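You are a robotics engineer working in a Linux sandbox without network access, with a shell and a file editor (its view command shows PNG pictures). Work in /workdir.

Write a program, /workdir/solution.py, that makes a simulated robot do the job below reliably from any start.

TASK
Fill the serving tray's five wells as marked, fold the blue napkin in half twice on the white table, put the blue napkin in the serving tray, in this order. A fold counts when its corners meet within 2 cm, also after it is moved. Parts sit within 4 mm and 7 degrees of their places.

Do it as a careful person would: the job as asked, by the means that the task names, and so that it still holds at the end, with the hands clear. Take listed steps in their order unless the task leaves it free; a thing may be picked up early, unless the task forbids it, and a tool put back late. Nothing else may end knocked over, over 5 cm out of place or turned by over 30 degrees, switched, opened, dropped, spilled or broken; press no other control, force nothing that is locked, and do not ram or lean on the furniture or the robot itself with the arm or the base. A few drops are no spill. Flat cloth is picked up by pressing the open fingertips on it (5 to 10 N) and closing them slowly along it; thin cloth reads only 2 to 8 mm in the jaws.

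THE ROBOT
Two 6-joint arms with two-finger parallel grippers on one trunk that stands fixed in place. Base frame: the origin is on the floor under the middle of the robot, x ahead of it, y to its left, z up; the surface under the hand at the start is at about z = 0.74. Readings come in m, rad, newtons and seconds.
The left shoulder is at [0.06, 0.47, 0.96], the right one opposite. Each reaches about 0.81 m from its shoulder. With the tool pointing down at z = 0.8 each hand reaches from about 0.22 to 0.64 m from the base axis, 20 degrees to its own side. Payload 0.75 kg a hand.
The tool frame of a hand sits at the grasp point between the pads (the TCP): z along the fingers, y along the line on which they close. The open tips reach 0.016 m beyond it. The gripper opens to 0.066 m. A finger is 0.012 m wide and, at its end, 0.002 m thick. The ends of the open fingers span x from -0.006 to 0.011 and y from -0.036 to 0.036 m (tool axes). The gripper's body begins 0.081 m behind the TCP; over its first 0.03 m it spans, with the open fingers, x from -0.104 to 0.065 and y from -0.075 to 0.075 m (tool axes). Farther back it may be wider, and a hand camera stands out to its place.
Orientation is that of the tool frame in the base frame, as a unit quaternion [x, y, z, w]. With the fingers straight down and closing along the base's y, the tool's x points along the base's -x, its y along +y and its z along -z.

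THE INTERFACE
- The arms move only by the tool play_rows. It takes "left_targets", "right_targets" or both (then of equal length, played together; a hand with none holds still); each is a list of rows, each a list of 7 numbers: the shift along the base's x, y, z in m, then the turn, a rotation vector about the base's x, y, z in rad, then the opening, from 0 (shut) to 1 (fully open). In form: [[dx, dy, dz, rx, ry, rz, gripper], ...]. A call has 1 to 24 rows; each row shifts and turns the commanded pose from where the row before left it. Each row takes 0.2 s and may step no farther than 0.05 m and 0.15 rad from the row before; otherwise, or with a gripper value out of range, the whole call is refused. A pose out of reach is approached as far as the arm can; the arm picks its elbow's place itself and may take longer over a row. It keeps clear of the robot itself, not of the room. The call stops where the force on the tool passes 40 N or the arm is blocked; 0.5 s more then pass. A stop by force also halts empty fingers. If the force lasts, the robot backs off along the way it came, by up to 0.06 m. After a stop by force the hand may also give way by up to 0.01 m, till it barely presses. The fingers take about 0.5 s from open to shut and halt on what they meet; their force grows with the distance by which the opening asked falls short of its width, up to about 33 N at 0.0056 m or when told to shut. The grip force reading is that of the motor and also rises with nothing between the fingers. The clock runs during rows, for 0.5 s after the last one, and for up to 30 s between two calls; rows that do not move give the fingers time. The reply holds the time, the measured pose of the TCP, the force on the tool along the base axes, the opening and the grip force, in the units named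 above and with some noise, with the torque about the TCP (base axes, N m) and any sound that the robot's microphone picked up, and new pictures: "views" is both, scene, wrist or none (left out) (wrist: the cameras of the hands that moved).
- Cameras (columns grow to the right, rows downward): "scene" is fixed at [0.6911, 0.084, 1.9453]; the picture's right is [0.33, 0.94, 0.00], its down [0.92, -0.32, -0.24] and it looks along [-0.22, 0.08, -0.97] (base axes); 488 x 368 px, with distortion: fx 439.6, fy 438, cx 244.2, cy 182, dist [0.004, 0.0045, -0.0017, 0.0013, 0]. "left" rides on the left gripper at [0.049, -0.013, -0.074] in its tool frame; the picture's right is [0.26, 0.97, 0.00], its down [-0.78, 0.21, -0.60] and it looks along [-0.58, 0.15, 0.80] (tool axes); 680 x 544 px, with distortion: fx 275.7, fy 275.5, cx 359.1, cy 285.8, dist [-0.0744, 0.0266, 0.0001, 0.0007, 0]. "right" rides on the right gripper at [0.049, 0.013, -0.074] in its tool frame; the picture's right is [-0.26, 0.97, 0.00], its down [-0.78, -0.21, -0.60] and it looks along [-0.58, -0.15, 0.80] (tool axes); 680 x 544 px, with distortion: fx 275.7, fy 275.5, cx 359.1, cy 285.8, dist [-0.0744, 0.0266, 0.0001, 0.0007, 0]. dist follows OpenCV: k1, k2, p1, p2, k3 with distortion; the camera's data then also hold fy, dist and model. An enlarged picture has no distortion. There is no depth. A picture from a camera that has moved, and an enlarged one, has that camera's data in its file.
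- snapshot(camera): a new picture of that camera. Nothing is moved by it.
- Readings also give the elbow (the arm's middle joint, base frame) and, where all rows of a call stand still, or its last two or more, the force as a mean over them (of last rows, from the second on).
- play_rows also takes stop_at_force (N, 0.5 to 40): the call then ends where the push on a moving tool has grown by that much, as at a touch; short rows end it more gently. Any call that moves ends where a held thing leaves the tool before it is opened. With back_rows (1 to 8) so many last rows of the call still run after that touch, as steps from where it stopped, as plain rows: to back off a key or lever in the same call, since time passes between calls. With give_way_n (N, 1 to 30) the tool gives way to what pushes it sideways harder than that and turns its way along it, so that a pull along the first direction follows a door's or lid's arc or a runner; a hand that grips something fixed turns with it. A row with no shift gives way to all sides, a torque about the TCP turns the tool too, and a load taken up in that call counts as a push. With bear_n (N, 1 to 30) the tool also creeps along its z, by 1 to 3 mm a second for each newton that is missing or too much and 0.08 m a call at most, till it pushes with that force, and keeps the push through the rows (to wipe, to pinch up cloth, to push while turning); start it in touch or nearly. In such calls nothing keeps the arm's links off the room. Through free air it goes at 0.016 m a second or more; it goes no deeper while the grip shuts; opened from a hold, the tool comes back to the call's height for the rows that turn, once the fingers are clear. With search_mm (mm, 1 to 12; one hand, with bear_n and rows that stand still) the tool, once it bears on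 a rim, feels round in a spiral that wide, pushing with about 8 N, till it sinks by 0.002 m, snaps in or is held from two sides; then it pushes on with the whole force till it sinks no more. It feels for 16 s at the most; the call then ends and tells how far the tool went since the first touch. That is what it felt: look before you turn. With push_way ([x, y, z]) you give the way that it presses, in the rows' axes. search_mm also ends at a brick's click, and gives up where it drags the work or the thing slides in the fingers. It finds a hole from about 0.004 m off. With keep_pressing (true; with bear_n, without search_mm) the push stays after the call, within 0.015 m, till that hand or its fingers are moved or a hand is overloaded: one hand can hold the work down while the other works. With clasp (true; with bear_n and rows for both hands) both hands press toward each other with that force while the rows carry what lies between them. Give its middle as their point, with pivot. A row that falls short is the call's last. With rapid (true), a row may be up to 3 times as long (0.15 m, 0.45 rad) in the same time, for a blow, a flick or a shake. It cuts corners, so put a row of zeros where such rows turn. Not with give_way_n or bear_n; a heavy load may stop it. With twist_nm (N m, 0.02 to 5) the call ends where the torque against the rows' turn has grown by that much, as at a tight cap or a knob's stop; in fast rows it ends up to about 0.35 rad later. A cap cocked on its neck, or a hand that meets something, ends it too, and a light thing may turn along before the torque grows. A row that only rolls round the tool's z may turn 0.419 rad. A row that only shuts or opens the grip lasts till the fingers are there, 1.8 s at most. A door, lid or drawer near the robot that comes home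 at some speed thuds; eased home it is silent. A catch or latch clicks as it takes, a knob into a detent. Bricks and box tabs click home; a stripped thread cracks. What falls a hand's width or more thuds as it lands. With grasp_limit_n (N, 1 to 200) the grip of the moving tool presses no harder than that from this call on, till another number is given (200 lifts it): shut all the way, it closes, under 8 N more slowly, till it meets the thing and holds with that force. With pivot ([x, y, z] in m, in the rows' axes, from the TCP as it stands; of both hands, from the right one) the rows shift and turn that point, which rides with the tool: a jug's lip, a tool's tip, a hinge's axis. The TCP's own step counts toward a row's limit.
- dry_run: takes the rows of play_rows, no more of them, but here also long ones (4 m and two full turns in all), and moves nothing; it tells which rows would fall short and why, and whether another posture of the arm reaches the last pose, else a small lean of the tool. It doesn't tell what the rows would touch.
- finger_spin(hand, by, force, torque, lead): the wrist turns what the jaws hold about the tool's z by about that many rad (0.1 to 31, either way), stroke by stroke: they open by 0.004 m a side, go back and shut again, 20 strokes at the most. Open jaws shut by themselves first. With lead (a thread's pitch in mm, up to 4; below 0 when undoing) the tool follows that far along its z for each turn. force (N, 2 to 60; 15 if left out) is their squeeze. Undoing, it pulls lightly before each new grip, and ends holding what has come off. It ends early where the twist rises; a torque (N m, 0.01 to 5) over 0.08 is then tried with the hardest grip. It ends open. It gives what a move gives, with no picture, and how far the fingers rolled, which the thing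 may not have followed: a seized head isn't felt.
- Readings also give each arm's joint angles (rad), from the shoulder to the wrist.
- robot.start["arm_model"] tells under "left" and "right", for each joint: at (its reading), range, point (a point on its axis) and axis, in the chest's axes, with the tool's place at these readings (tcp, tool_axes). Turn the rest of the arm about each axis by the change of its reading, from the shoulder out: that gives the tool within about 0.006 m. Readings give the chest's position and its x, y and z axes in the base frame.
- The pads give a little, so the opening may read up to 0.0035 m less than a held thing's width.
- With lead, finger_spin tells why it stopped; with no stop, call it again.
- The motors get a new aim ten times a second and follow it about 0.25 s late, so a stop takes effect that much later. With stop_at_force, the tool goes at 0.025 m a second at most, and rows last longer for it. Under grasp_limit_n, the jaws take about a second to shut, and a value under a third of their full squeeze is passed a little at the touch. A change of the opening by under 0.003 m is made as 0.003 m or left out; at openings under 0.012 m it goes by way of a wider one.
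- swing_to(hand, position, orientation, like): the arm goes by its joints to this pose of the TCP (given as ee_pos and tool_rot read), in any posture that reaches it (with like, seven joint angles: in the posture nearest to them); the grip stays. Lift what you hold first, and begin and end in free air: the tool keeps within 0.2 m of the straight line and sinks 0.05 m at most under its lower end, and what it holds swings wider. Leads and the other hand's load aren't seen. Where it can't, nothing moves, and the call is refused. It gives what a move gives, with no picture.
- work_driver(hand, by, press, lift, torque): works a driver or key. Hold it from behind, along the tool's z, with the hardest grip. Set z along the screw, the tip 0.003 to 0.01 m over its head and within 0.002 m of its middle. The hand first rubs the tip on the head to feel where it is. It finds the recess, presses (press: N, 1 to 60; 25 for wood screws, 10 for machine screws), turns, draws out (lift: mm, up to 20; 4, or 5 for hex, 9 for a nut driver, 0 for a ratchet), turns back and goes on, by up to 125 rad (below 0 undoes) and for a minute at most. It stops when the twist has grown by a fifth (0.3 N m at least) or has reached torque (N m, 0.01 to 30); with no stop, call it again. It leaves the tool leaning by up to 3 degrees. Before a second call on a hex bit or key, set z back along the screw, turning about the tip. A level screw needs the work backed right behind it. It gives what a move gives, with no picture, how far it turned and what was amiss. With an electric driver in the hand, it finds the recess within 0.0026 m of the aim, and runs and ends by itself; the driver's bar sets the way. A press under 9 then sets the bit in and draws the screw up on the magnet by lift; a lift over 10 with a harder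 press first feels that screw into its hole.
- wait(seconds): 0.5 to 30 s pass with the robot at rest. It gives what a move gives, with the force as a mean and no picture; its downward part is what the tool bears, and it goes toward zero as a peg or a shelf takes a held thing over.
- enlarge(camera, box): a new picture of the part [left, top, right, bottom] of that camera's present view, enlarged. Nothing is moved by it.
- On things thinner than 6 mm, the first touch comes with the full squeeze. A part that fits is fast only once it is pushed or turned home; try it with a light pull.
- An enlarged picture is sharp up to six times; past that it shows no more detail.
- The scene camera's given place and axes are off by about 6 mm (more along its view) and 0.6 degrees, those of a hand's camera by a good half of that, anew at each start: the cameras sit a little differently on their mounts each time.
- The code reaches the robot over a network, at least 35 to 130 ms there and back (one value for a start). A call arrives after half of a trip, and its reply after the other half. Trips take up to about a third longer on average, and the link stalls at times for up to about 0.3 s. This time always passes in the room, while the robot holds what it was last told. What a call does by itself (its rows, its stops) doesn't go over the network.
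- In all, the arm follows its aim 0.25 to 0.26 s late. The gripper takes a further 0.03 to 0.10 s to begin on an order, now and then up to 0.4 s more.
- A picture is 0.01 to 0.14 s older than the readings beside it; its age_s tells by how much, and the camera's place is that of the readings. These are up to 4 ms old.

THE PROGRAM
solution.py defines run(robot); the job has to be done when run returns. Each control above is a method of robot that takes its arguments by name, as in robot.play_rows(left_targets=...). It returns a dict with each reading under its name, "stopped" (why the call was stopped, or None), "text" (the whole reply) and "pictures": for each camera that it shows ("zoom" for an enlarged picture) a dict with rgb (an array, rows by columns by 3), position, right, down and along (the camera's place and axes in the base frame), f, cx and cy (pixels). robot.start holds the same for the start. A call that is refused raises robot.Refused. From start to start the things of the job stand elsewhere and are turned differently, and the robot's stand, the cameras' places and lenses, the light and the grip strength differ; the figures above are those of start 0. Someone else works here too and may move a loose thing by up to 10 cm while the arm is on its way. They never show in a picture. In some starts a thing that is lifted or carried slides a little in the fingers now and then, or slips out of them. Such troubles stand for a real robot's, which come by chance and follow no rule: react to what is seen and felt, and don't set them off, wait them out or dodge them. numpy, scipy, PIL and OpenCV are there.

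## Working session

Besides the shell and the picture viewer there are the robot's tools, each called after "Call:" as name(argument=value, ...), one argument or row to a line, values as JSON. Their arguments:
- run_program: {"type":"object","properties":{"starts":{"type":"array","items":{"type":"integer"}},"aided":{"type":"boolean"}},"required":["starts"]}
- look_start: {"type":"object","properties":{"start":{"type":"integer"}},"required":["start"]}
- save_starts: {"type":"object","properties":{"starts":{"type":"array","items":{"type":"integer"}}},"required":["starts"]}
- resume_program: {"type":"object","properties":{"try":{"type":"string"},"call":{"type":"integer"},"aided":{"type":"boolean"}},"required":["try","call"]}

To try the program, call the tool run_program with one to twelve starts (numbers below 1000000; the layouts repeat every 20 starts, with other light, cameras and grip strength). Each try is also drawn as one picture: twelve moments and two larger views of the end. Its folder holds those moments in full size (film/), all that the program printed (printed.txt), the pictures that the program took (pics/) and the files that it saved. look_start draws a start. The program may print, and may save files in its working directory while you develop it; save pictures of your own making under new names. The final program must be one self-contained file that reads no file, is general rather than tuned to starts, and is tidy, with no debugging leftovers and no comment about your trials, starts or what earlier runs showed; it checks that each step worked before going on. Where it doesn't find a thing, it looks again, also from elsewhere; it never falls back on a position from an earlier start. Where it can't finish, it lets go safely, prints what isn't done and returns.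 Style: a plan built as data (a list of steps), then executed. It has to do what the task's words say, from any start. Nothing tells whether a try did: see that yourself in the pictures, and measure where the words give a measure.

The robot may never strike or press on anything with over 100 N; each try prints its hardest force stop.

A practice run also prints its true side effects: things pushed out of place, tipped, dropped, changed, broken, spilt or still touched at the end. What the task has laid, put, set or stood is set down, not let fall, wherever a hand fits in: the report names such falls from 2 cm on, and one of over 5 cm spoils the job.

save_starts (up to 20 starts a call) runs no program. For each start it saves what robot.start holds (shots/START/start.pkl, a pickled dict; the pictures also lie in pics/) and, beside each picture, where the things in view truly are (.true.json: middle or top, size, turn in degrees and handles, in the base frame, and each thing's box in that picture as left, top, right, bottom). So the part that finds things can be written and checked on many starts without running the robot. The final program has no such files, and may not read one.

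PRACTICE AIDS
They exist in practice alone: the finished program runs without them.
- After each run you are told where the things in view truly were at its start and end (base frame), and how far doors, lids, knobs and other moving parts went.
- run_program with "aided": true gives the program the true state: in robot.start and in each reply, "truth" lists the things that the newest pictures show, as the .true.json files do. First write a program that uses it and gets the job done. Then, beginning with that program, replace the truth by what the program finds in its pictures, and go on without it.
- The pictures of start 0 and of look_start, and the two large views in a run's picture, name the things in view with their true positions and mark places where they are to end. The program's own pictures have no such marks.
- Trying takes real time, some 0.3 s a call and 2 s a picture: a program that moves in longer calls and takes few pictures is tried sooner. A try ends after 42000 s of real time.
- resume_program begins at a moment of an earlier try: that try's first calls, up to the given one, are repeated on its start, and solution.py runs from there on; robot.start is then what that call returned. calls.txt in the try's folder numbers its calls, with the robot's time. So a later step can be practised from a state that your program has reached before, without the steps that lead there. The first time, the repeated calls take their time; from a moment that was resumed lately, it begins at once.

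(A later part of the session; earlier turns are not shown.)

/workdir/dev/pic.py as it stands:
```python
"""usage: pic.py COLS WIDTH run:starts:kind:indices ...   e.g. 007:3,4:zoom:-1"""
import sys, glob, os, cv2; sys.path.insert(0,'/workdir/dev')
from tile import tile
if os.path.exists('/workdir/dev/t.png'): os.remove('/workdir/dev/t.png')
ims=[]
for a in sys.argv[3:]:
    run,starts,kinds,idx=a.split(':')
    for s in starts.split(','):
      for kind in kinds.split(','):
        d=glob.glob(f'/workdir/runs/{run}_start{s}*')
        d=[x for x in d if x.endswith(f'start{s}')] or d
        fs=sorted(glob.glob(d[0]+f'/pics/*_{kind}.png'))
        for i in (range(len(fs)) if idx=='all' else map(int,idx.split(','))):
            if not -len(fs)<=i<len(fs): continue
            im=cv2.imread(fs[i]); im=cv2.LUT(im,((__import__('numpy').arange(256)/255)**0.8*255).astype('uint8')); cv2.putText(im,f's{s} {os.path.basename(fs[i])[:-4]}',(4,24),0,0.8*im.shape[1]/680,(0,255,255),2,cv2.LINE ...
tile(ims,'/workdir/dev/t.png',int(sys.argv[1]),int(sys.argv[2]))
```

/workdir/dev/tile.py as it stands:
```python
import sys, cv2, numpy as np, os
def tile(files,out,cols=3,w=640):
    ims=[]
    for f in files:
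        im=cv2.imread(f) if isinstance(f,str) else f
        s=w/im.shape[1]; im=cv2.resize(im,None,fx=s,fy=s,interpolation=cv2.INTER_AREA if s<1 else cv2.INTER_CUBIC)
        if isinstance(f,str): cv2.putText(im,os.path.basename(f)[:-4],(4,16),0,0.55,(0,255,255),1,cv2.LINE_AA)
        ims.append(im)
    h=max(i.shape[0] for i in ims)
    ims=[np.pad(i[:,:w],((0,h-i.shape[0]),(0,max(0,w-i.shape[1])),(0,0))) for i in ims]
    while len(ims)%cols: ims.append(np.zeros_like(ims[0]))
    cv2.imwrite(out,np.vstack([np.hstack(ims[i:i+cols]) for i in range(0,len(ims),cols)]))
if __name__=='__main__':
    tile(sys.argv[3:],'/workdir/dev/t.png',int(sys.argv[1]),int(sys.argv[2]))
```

```bash
cd /workdir; python3 dev/pic.py 4 450 008:0,2,6,8,11:zoom:1,2,3 008:7:zoom:1
```

```text
(no output)
```

View /workdir/dev/t.png

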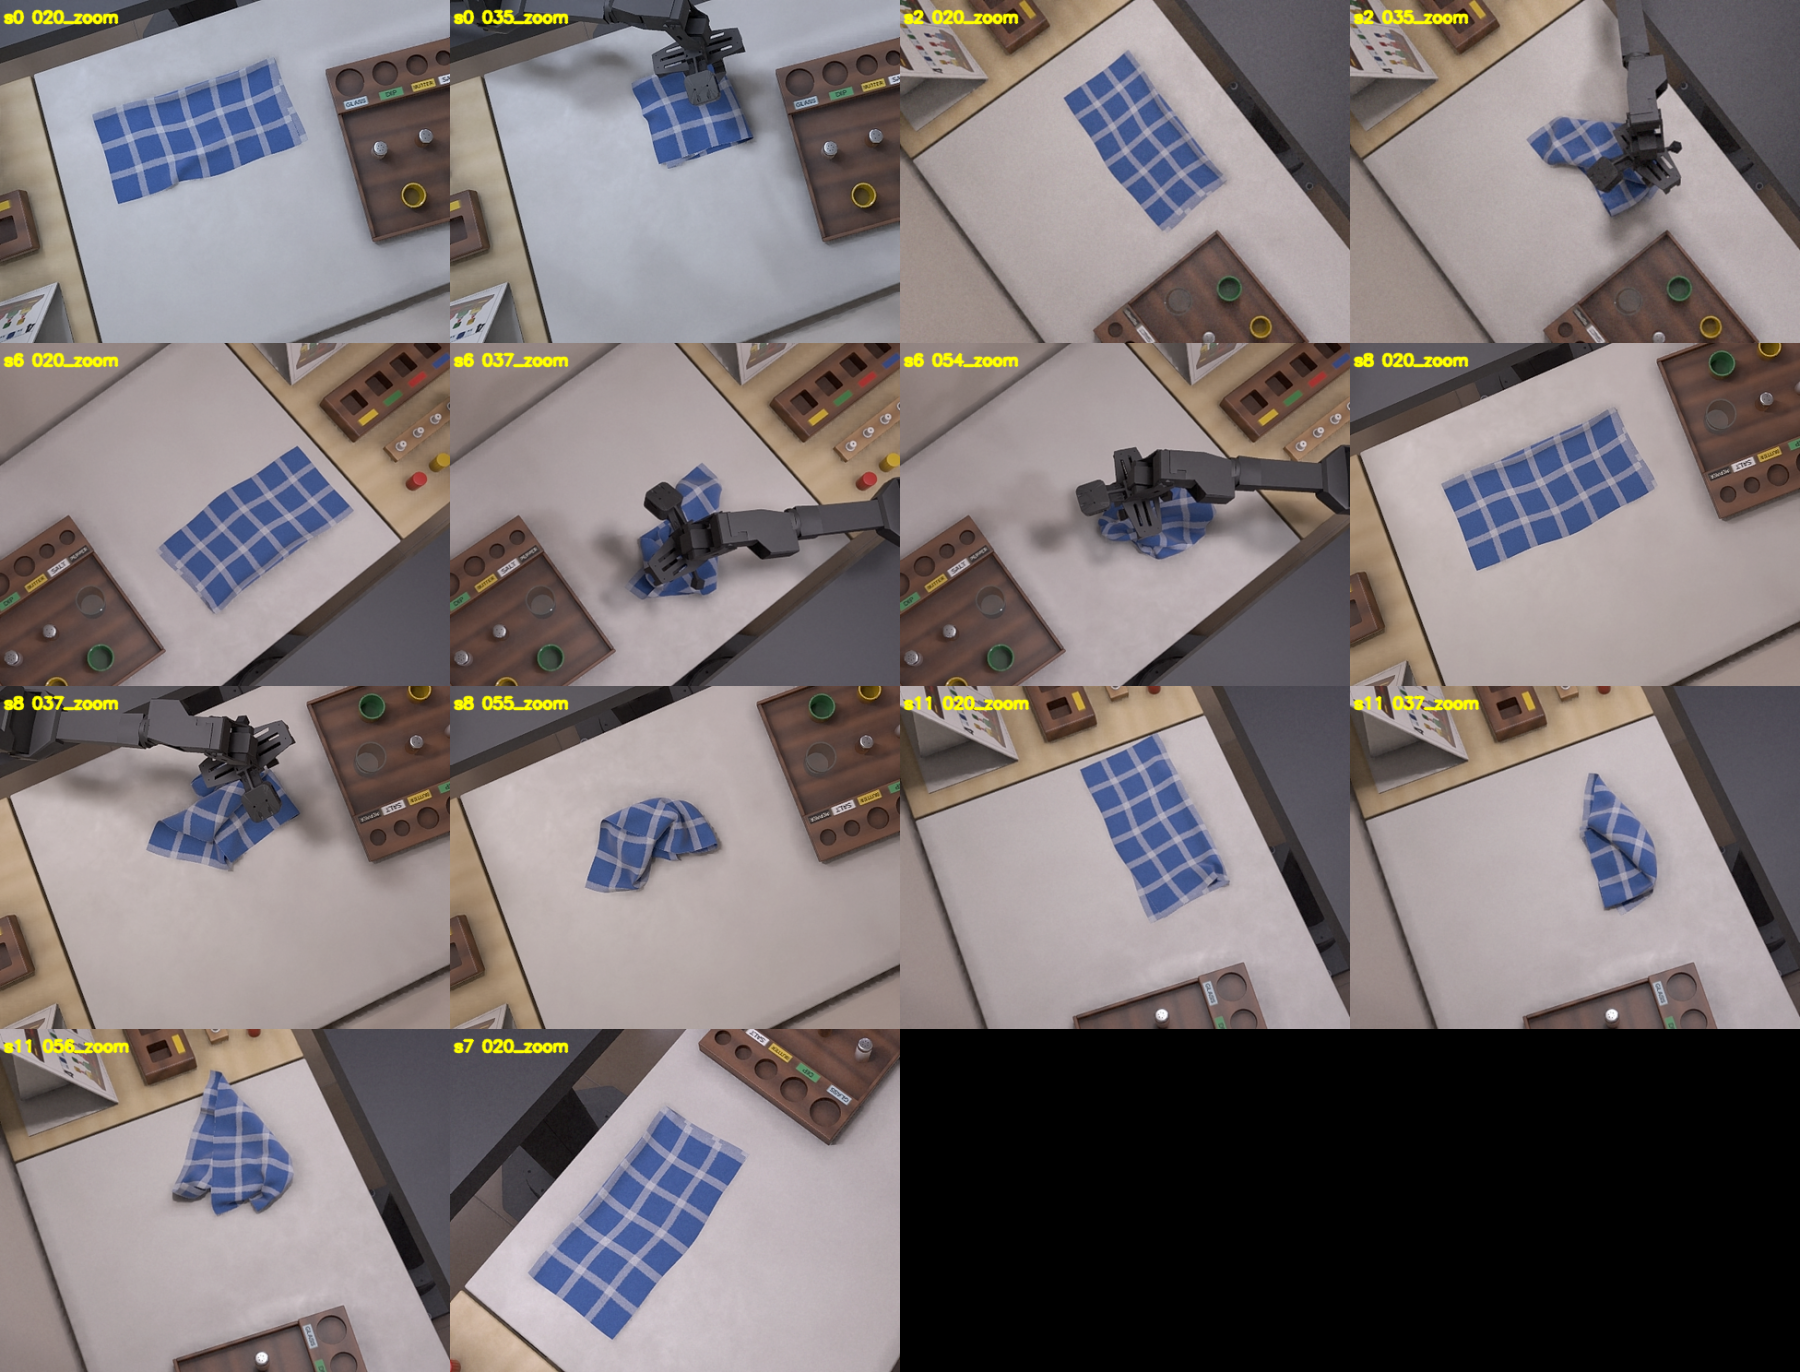

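```bash
cd /workdir; for s in 1 5 7; do echo "== $s"; sed -n '/spans/,$p' runs/008_start$s/log.txt | cut -c1-420; done; echo; sed -n '/span 0.53/,$p' runs/008_start0/log.txt | cut -c1-330 | head -12
```

```text
== 1
    spans 0.5874709485138855 0.6014491510331031
[17] t=47.1 (943) | l [292.7 229.2 978.9] F[-3.8  6.3 -2.8] T[-4. -5.  5.] w32.2 | r [491.4 -90.4 837.4] F[-6.1 -5.6  2. ] T[  4. -13.   9.] w30.4 right hand out of reach, approached as far as the arm can: row 12 (row 12: joint 2 at its end (1 is at the shoulder); short by 0.024 m and 0.0 rad) 
    bearings left 198 0.95 1.1 [ 2.1  2.7  0.7 -1.8 -4.  -2.4]
    bearings right 194 0.97 0.9 [ 2.4 -0.  -0.8 -1.5  2.4  1.7]
[18] t=50.9 (988) | l [327.1 -72.9 766. ] F[-5.4 14.8  2.7] T[10. 10. -5.] w50.2 | r [486.7 -94.1 773.1] F[-0.1 -0.3  2.1] T[-3. 13.  5.] w50.2 
    settle left [-0.4 -1.5  3.1] [-0.6 -1.8  0.6]
    settle right [10.5 19.1 -3. ] [ 1.2 -0.2 -0.1]
[19] t=51.7 (1023) | l [323.3 -64.8 768. ] F[  8.1 -19.2  -4. ] T[  9.  -3. -14.] w50.2 | r [487.5 -90.2 777.2] F[-12.  -10.8   1.6] T[  4. -14.  -8.] w50.2 right hand out of reach, approached as far as the arm can: row 1 (row 1: joint 2 at its end (1 is at the shoulder); short by 0.014 m and 0.035 rad) 
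    settle left [ 3.5 -9.5  1.1] [-1.8 -2.5  0.4]
    settle right [ 9.8 15.2 -7.1] [ 0.8 -0.8 -0.2]
[20] t=52.5 (1038) | l [323.1 -63.6 775.5] F[-1.  -0.1 -5. ] T[-8.  6.  3.] w50.2 | r [488.4 -89.1 778. ] F[-8.8 -7.5  1.9] T[ -6.  -5. -10.] w50.2 right hand out of reach, approached as far as the arm can: row 1 (row 1: joint 2 at its end (1 is at the shoulder); short by 0.014 m and 0.035 rad) 
    settle left [  3.7 -10.7  -6.4] [-2.5 -2.7 -0.1]
    settle right [ 8.9 14.1 -7.9] [ 0.7 -0.8 -0.3]
[21] t=55.1 (1105) | l [329.4 -68.4 764.8] F[-4.4  9.2  0. ] T[3. 6. 7.] w50.2 | r [488.3 -87.5 758.9] F[4.  3.6 3.8] T[11. 11. -5.] w50.0 
    pressed left [2.1 7.3 7.8] [ 2.  -2.5  0.6]
    pressed right [-10.3 -13.5   0.7] [ 0.6  1.1 -0.3]
[22] t=64.0 (1388) | l [336.2 -74.  757.6] F[-6.1 10.6  8.6] T[-9. -5. -2.] w0.6 | r [487.2 -86.1 758.9] F[-8.6 -7.7  8.6] T[ 2. -2. -5.] w2.2 
    closed left [8.9 1.7 0.6] [ 0.6 -2.   0.2] WIDTH 0.6
    closed right [-11.4 -12.2   0.7] [ 0.6  1.4 -0.3] WIDTH 2.2
[23] t=65.2 (1415) | l [334.1 -64.4 768.4] F[-0.3 -0.7 -4.7] T[-6. -9.  3.] w0.0 | r [481.  -91.5 774. ] F[ 9.4  8.8 -3.8] T[ 8. -4.  6.] w2.2 
FAILED pinch 2
== 5
    spans 0.5824584834493857 0.6032020002394657
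[17] t=49.9 (948) | l [327.3 -71.6 837.6] F[-5.9 15.9  0. ] T[-16.   3.   2.] w49.8 | r [497.  -73.5 830. ] F[-13.3 -12.7   0.7] T[11. -4.  8.] w49.8 
    bearings left 175 0.81 1.1 [-2.5  0.8 -0.7 -0.2 -1.7 -2.9]
    bearings right 191 0.95 0.9 [ 1.3  0.5  1.1  2.1  0.8 -1.3]
[18] t=51.9 (978) | l [327.1 -67.7 768.5] F[-4.5 13.4  2. ] T[ 4. 10. -3.] w49.8 | r [492.8 -77.7 764. ] F[-11.1 -11.7   2.3] T[0. 8. 4.] w49.8 
    settle left [ 0.9 -1.7  0.6] [-0.8 -2.3 -0.5]
    settle right [4.9 4.5 6.1] [ 1.1 -0.8 -0.5]
[19] t=53.6 (1033) | l [328.1 -69.3 763.5] F[ 3.8 -9.7  0. ] T[10. 12.  1.] w49.8 | r [497.2 -70.  770.5] F[ 0.4 -0.7  1.1] T[-3. 10.  9.] w49.8 
    settle left [0.  0.1 5.5] [-0.3 -0.1 -0. ]
    settle right [ 0.5 -3.2 -0.5] [-0.3  0.2 -0.1]
[20] t=55.2 (1094) | l [329.6 -71.9 774.2] F[ 2.4 -6.1  0.5] T[11.  9.  1.] w49.8 | r [498.6 -75.  768.9] F[-12.9 -11.6   3. ] T[-1. 10.  8.] w49.8 
    settle left [-1.4  2.7 -5.3] [0.6 0.5 0.1]
    settle right [-0.9  1.8  1.2] [ 0.2 -0.4  0.3]
[21] t=57.3 (1175) | l [330.2 -73.9 759.1] F[-2.6  7.8  2.7] T[14. 12.  0.] w49.8 | r [501.1 -72.6 758.4] F[-8.3 -7.8  4.5] T[ 6. 12.  8.] w49.8 left hand out of reach, approached as far as the arm can: row 7 (row 7: joint 2 at its end (1 is at the shoulder); short by 0.0 m and 0.0 rad) 
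    pressed left [ 1.3 -3.1  2. ] [-0.1 -0.   0.4]
    pressed right [ 2.  -0.6  0.2] [0.2 0.4 0.6]
[22] t=59.0 (1254) | l [331.6 -75.1 759.1] F[-5.  15.7  6.2] T[ -8.   4. -10.] w37.2 | r [502.3 -70.3 758.4] F[8.2 5.3 8.2] T[-7.  9.  4.] w37.6 left hand out of reach, approached as far as the arm can: row 2 (row 2: joint 2 at its end (1 is at the shoulder); short by 0.0 m and 0.0 rad) 
    closed left [ 2.6 -4.3  2. ] [-0.6  0.6  0.8] WIDTH 37.2
    closed right [3.2 1.7 0.2] [-0.1 -0.1  0.6] WIDTH 37.6
[23] t=60.3 (1303) | l [330.1 -71.2 778.7] F[ 0.8 -2.3 -1.6] T[ 3.  6. 11.] w0.0 | r [494.5 -76.  772.5] F[ 6.1  4.1 -4.7] T[ 7.  2. 10.] w1.5 
FAILED pinch 2
== 7
    spans 0.5889249186234022 0.6044984630472348
[17] t=46.2 (832) | l [292.2 228.9 982. ] F[-4.8  5.  -1.9] T[ 7.  5. 10.] w32.0 | r [487.6 -86.3 833.2] F[-3.9 -3.3  0.8] T[-8.  5. 11.] w32.0 right hand out of reach, approached as far as the arm can: row 12 (row 12: joint 2 at its end (1 is at the shoulder); short by 0.013 m and 0.0 rad) 
    bearings left 184 0.84 0.7 [-1.5 -1.2  0.6  0.6 -0.1 -0.6]
    bearings right 29 0.14 2.6 [ 1.6  5.2  2.  -3.4 -4.7 -3.1]
[18] t=47.3 (838) | l [294.3 175.6 947.1] F[-4.6  6.9 -1.9] T[ 3.  8. 12.] w49.6 | r [484.3 -85.8 800.3] F[3.4 5.2 0.6] T[ -9.   6. -11.] w49.6 right hand out of reach, approached as far as the arm can: row 2 (row 2: joint 2 at its end (1 is at the shoulder); short by 0.018 m and 0.035 rad) 
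    settle left [  32.4 -251.7 -177.3] [ 10.5  -8.9 -68. ]
    settle right [ 13.5  14.3 -30.4] [ 0.2 -1.7 -0.3]
[19] t=48.1 (843) | l [298.7 149.3 927.8] F[-4.1  5.7 -1.5] T[ 5.  6. 12.] w49.6 | r [482.9 -86.7 793.1] F[ 7.3  7.8 -1. ] T[-11.   4.  -9.] w49.6 right hand out of reach, approached as far as the arm can: row 1 (row 1: joint 2 at its end (1 is at the shoulder); short by 0.019 m and 0.017 rad) 
    settle left [  28.1 -225.1 -158. ] [  9.2  -8.2 -60.4]
    settle right [ 15.   15.2 -23.2] [ 0.3 -2.  -0.7]
[20] t=48.9 (848) | l [300.4 120.6 910.4] F[-4.2  6.9 -0.3] T[ 8.  6. 15.] w49.6 | r [483.3 -86.4 793.2] F[-2.7 -1.7 -0.5] T[ -2. -14.  -9.] w49.6 right hand out of reach, approached as far as the arm can: row 1 (row 1: joint 2 at its end (1 is at the shoulder); short by 0.016 m and 0.017 rad) 
    settle left [  26.5 -196.1 -140.7] [  7.9  -7.6 -53. ]
    settle right [ 14.6  14.9 -23.3] [ 0.3 -1.9 -0.7]
[21] t=51.5 (864) | l [304.3 115.4 884. ] F[-0.9  0.9  2.3] T[7. 9. 6.] w49.6 | r [483.  -86.9 771.6] F[4.  4.  0.7] T[-9.  0. -8.] w49.6 
    pressed left [-24.2 191.3 127. ] [  7.5  -9.3 -52.2]
    pressed right [-16.1 -16.6  13.4] [ 0.7  2.4 -0.5]
[22] t=54.4 (924) | l [306.  116.1 860.6] F[ 0.6 -2.4  2.4] T[4. 6. 5.] w0.0 | r [484.  -86.3 759.4] F[ 3.4  3.1 10.8] T[-10.  13.  -3.] w0.0 
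    closed left [-22.5 192.  103.6] [  7.5  -9.3 -52.3] WIDTH 0.0
    closed right [-15.1 -15.9   1.2] [ 0.3  1.7 -0.7] WIDTH 0.0
[23] t=55.6 (961) | l [304.3 122.7 884.4] F[-0.3  0.1 -5.2] T[-2. -9.  4.] w0.0 | r [476.5 -92.4 771. ] F[-1.5 -0.9 -5.1] T[13. -2.  6.] w0.0 
FAILED pinch 2

    span 0.5311788581730469 0.0
[30] t=90.4 (1988) | l [426.8 161.5 874.5] F[-7.4 22.9 14.2] T[-234.  -43. -117.] w41.8 left hand out of reach, approached as far as the arm can: row 11 (row 11: the arm would meet the other arm; short by 0.014 m and 0.0 rad) 
    bearings left 34 0.37 0.9 [-1.5 -0.4  0.1  0.8  3.3 -0.7]
[31] t=91.7 (1996) | l [427.5 162.6 873.1] F[-7.8 22.7 12. ] T[-188.  -62. -106.] w46.0 left hand out of reach, approached as far as the arm can: row 1 (row 1: the arm would meet the other arm; short by 0.036 m and 0.035 rad) 
    settle left [  -1.6  -75.5 -100.8] [-1.6  2.7 -0.9]
[32] t=92.5 (2000) | l [427.5 162.5 872.8] F[-8.  21.5 12.7] T[-188.  -60. -109.] w46.0 left hand out of reach, approached as far as the arm can: row 1 (row 1: the arm would meet the other arm; short by 0.036 m and 0.035 rad) 
    settle left [  -1.6  -75.4 -100.5] [-1.6  2.7 -0.9]
[33] t=93.3 (2005) | l [427.6 162.5 872.6] F[-6.7 21.2 12.5] T[-181.  -59. -107.] w46.0 left hand out of reach, approached as far as the arm can: row 1 (row 1: the arm would meet the other arm; short by 0.037 m and 0.035 rad) 
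    settle left [  -1.7  -75.4 -100.3] [-1.6  2.7 -0.9]
[34] t=95.9 (2020) | l [426.3 163.4 872.9] F[-5.3 20.4  8.6] T[-166.  -60.  -96.] w46.4 
    pressed left [ -0.6  77.5 112.4] [-2.5 -1.7 -1.1]
[35] t=98.5 (2037) | l [415.8 148.7 874.6] F[-2.6 10.7  6.4] T[-117.  -21.  -30.] w0.0 
```

```bash
cd /workdir && ls && ls src dev runs && wc -l src/* dev/*.py && cat src/a_geom.py
```

```text
__pycache__
dev
pics
runs
shots
solution.py
src
start0
dev:
build.sh
col.py
e.py
e1.py
e2.py
errm.py
fing.pkl
fing.py
fing2.py
fric.py
layouts.txt
lib0.py
m_left0.png
m_left1.png
m_right0.png
m_right1.png
m_scene0.png
m_scene1.png
mont.py
o0.png
o5.png
o9.png
pic.py
t.png
t1.py
t2.py
t3.py
t4.py
tile.py
trayfits.pkl
traym.py
util.py

runs:
002_start9
003_start9
004_start9
005_start0
005_start5
005_start9
006_start0
006_start5
006_start9
007_start0
007_start1
007_start10
007_start11
007_start2
007_start3
007_start4
007_start5
007_start6
007_start7
007_start8
007_start9
008_start0
008_start1
008_start10
008_start11
008_start2
008_start3
008_start4
008_start5
008_start6
008_start7
008_start8
008_start9

src:
a_geom.py
b_arm.py
c_cloth_see.py
z_dev.py
  246 src/a_geom.py
  307 src/b_arm.py
   90 src/c_cloth_see.py
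   35 src/z_dev.py
    9 dev/col.py
   22 dev/e.py
   50 dev/e1.py
   95 dev/e2.py
   25 dev/errm.py
   28 dev/fing.py
   70 dev/fing2.py
   21 dev/fric.py
   76 dev/lib0.py
   12 dev/mont.py
   16 dev/pic.py
   29 dev/t1.py
   19 dev/t2.py
   10 dev/t3.py
    9 dev/t4.py
   14 dev/tile.py
   77 dev/traym.py
   35 dev/util.py
 1295 total
"""Fills the serving tray's wells, folds the napkin twice and lays it in the tray."""
import cv2
import numpy as np
from scipy import ndimage
from scipy.optimize import least_squares
from scipy.spatial.transform import Rotation

HANDS = ("left", "right")
UP = np.array([0.0, 0.0, 1.0])
TABLE_Z = 0.74


# ---------------------------------------------------------------- geometry

def turn(vector):
    return Rotation.from_rotvec(vector).as_matrix()


def turn_vector(matrix):
    return Rotation.from_matrix(matrix[:3, :3]).as_rotvec()


def pose(position=(0, 0, 0), axes=None):
    result = np.eye(4)
    result[:3, 3] = position
    if axes is not None:
        result[:3, :3] = axes[:3, :3]
    return result


def inverse(frame):
    return pose(-frame[:3, :3].T @ frame[:3, 3], frame[:3, :3].T)


def apply(frame, points):
    return np.asarray(points, float) @ frame[:3, :3].T + frame[:3, 3]


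def nudged(frame, step, pivot=None):
    """The frame shifted by step[:3] and turned by step[3:] about the pivot (default: its origin)."""
    pivot = frame[:3, 3] if pivot is None else pivot
    rotation = turn(step[3:6])
    return pose(pivot + step[:3] + rotation @ (frame[:3, 3] - pivot), rotation @ frame[:3, :3])


def gap(frame, other):
    """The step that takes the frame to the other one."""
    return np.r_[other[:3, 3] - frame[:3, 3], turn_vector(other[:3, :3] @ frame[:3, :3].T)]


def unit(vectors):
    return vectors / (np.linalg.norm(vectors, axis=-1, keepdims=True) + 1e-12)


def heading(vector):
    return np.arctan2(vector[1], vector[0])


def level(angle):
    return np.array([np.cos(angle), np.sin(angle), 0.0])


def wrap(angle):
    return (angle + np.pi) % (2 * np.pi) - np.pi


def pointing_down(yaw, lean=0.0):
    """Tool axes with the hand camera facing along yaw and the fingers leaning that way."""
    return turn(UP * yaw) @ turn([0, -lean, 0]) @ np.diag([-1.0, 1.0, -1.0])


def grid(*axes):
    return np.stack(np.meshgrid(*axes, indexing="ij"), -1).reshape(-1, len(axes))


# ---------------------------------------------------------------- pictures

class View:
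    """A picture together with its lens and the place of its camera."""

    def __init__(self, picture):
        self.rgb = np.asarray(picture["rgb"], np.float32)
        self.size = np.array(self.rgb.shape[1::-1])
        axes = np.stack([picture["right"], picture["down"], picture["along"]], 1)
        self.camera = pose(picture["position"], Rotation.from_matrix(axes).as_matrix())
        self.focal = np.array([picture["f"], picture.get("fy", picture["f"])])
        self.middle = np.array([picture["cx"], picture["cy"]])
        self.dist = np.array(picture.get("dist", np.zeros(5)), float)
        self.hidden = np.zeros(self.rgb.shape[:2], np.uint8)
        self.white = np.percentile(self.rgb[::4, ::4, 1], 95)
        self._blurred = {}

    def project(self, points, camera=None):
        local = apply(inverse(self.camera if camera is None else camera), points)
        return self.pixels(local)

    def pixels(self, local):
        depth = np.maximum(local[..., 2], 0.3 * np.linalg.norm(local, axis=-1))
        x, y = local[..., 0] / depth, local[..., 1] / depth
        k1, k2, p1, p2, k3 = self.dist
        r = x * x + y * y
        gain = 1 + r * (k1 + r * (k2 + r * k3))
        bent = np.stack([x * gain + 2 * p1 * x * y + p2 * (r + 2 * x * x),
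                         y * gain + p1 * (r + 2 * y * y) + 2 * p2 * x * y], -1)
        return bent * self.focal + self.middle

    def on_plane(self, pixels, height, camera=None):
        camera = self.camera if camera is None else camera
        flat = (np.asarray(pixels, float).reshape(-1, 1, 2) - self.middle) / self.focal
        flat = cv2.undistortPoints(flat, np.eye(3), self.dist).reshape(-1, 2)
        rays = np.c_[flat, np.ones(len(flat))] @ camera[:3, :3].T
        return camera[:3, 3] + rays * ((height - camera[2, 3]) / rays[:, 2:])

    def sees(self, pixels, margin=3):
        inside = ((pixels > margin) & (pixels < self.size - 1 - margin)).all(-1)
        index = np.clip(pixels, 0, self.size - 1).astype(int)
        return inside & (self.hidden[index[..., 1], index[..., 0]] == 0)

    def colour(self, pixels, blur=0.7):
        if blur not in self._blurred:
            self._blurred[blur] = cv2.GaussianBlur(self.rgb, (0, 0), blur)
        return sample(self._blurred[blur], pixels)


def sample(image, pixels):
    """The image's values at these pixel positions, interpolated."""
    flat = np.asarray(pixels, np.float32).reshape(-1, 2)
    padded = np.pad(flat, ((0, -len(flat) % 1024 or 1024 * (len(flat) == 0)), (0, 0))).reshape(-1, 1024, 2)
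    values = cv2.remap(image, padded, None, cv2.INTER_LINEAR, borderMode=cv2.BORDER_REPLICATE)
    return values.reshape(-1, *image.shape[2:])[:len(flat)].reshape(*np.shape(pixels)[:-1], *image.shape[2:])


class Edges:
    """Points on a thing's edges, each with its direction and its look.

    A look is the change of log colour from the edge's left to its right, then the least brightness of its lighter
    side as a share of the picture's white.
    """

    def __init__(self, points=(), tangents=(), looks=()):
        self.points, self.tangents = np.reshape(points, (-1, 3)), np.reshape(tangents, (-1, 3))
        self.looks = np.reshape(looks, (-1, 4))

    def __len__(self):
        return len(self.points)

    def __add__(self, other):
        return Edges(np.r_[self.points, other.points], np.r_[self.tangents, other.tangents],
                     np.r_[self.looks, other.looks])

    def __getitem__(self, index):
        return Edges(self.points[index], self.tangents[index], self.looks[index])

    def moved(self, frame):
        return Edges(apply(frame, self.points), self.tangents @ frame[:3, :3].T, self.looks)

    @staticmethod
    def line(start, end, look, count):
        start, end = np.array(start, float), np.array(end, float)
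        shares = (np.arange(count)[:, None] + 1) / (count + 1)
        return Edges(start + shares * (end - start), [unit(end - start)] * count, [look] * count)

    @staticmethod
    def circle(middle, radius, look, count):
        angles = np.arange(count) * 2 * np.pi / count
        radial = np.stack([np.cos(angles), np.sin(angles), 0 * angles], 1)
        return Edges(middle + radius * radial, np.cross(UP, radial), [look] * count)

    def in_picture(self, view, camera):
        """Pixel positions, and the unit normals that point to each edge's right."""
        pixels = view.project(self.points, camera)
        along = unit(view.project(self.points + 1e-4 * self.tangents, camera) - pixels)
        return pixels, np.stack([-along[:, 1], along[:, 0]], 1)


def likeness(view, left, right, looks):
    """Near 1 where the colours left and right of an edge have the expected look, 0 or less where they don't."""
    seen, expected = np.log((right + 8) / (left + 8)), looks[..., :3]
    dot = np.einsum("...i,...i", seen, expected)
    power = (expected ** 2).sum(-1)
    astray = np.maximum(np.einsum("...i,...i", seen, seen) - dot ** 2 / power, 0) / power
    score = np.clip(dot / power, -0.3, 1.0) - 1.5 * np.minimum(np.sqrt(astray), 0.4) * (dot > 0)
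    light = np.maximum(left[..., 1], right[..., 1]) >= looks[..., 3] * view.white
    return np.where(light, score, np.minimum(score, 0))


def locate_edges(view, edges, camera, radius):
    """Where each edge lies in the picture, sought along its normal; also which were in view and which were found."""
    pixels, normals = edges.in_picture(view, camera)
    offsets = np.arange(-radius - 2, radius + 2.01, 0.5)
    colours = view.colour(pixels[:, None] + normals[:, None] * offsets[:, None])
    score = likeness(view, colours[:, :-8], colours[:, 8:], edges.looks[:, None])
    slope = np.maximum(((colours[:, 6:-2] - colours[:, 2:-6]) * unit(edges.looks[:, None, :3])).sum(-1), 0)
    offsets = offsets[4:-4]
    merit = np.maximum(score, 0) * np.sqrt(slope) * np.exp(-0.5 * (offsets / (radius + 1)) ** 2)
    best = merit.argmax(1)
    near = slope * (abs(offsets - offsets[best][:, None]) <= 2)
    weights = np.maximum(near - 0.6 * near.max(1, keepdims=True), 0) + 1e-9 * (offsets == offsets[best][:, None])
    shift = (weights * offsets).sum(1) / weights.sum(1)
    visible = view.sees(pixels + 3 * normals) & view.sees(pixels - 3 * normals)
    found = visible & (score[np.arange(len(best)), best] > 0.25) & (abs(shift) < radius - 0.25)
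    return pixels + normals * shift[:, None], normals, visible, found


class Fit:
    """Parameters refined till a model's edges lie on those of a picture.

    edges_at(parameters) gives the edges and camera_at(parameters) the camera's pose among them. The parameters are
    scaled so that each is expected to be about 1 or less, and are held toward zero by that much.
    """

    def __init__(self, view, edges_at, camera_at, guess, radii=(8, 5, 3, 3)):
        x = np.array(guess, float)
        for radius in radii:
            targets, normals, visible, found = locate_edges(view, edges_at(x), camera_at(x), radius)

            def misfit(y):
                return ((view.project(edges_at(y).points, camera_at(y)) - targets) * normals).sum(1)[found]

            errors = misfit(x)
            slopes = np.stack([(misfit(x + 1e-3 * row) - errors) * 1e3 for row in np.eye(len(x))], 1)
            for _ in range(4):
                weights = 1 / (1 + (errors / (0.25 * radius)) ** 2) / 1.5 ** 2
                normal = slopes.T @ (slopes * weights[:, None]) + np.eye(len(x))
                x -= np.linalg.solve(normal, slopes.T @ (weights * errors) + x)
                errors = misfit(x)
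        self.x, self.covariance = x, np.linalg.inv(normal)
        self.count = int((abs(errors) < 1.2).sum())
        self.share = self.count / max(visible.sum(), 1)


def best_camera(view, edges, camera, pivot, steps, width):
    """Of the camera's poses after these steps about the pivot, the one under which the edges match best."""
    edges = edges[view.sees(view.project(edges.points, camera), -20)]
    if len(edges) < 10:
        return camera
    edges = edges[::len(edges) // 200 + 1]
    _, normals = edges.in_picture(view, camera)
    scores = []
    for chunk in np.array_split(steps, len(steps) // 400 + 1):
        turns = Rotation.from_rotvec(chunk[:, 3:]).as_matrix()
        places = pivot + chunk[:, :3] + turns @ (camera[:3, 3] - pivot)
        pixels = view.pixels((edges.points - places[:, None]) @ (turns @ camera[:3, :3]))
        left, right = (view.colour(pixels + side * width * normals, width / 2) for side in (-1, 1))
        scores.append((likeness(view, left, right, edges.looks) * view.sees(pixels)).sum(1))
    return nudged(camera, steps[np.concatenate(scores).argmax()], pivot)
```

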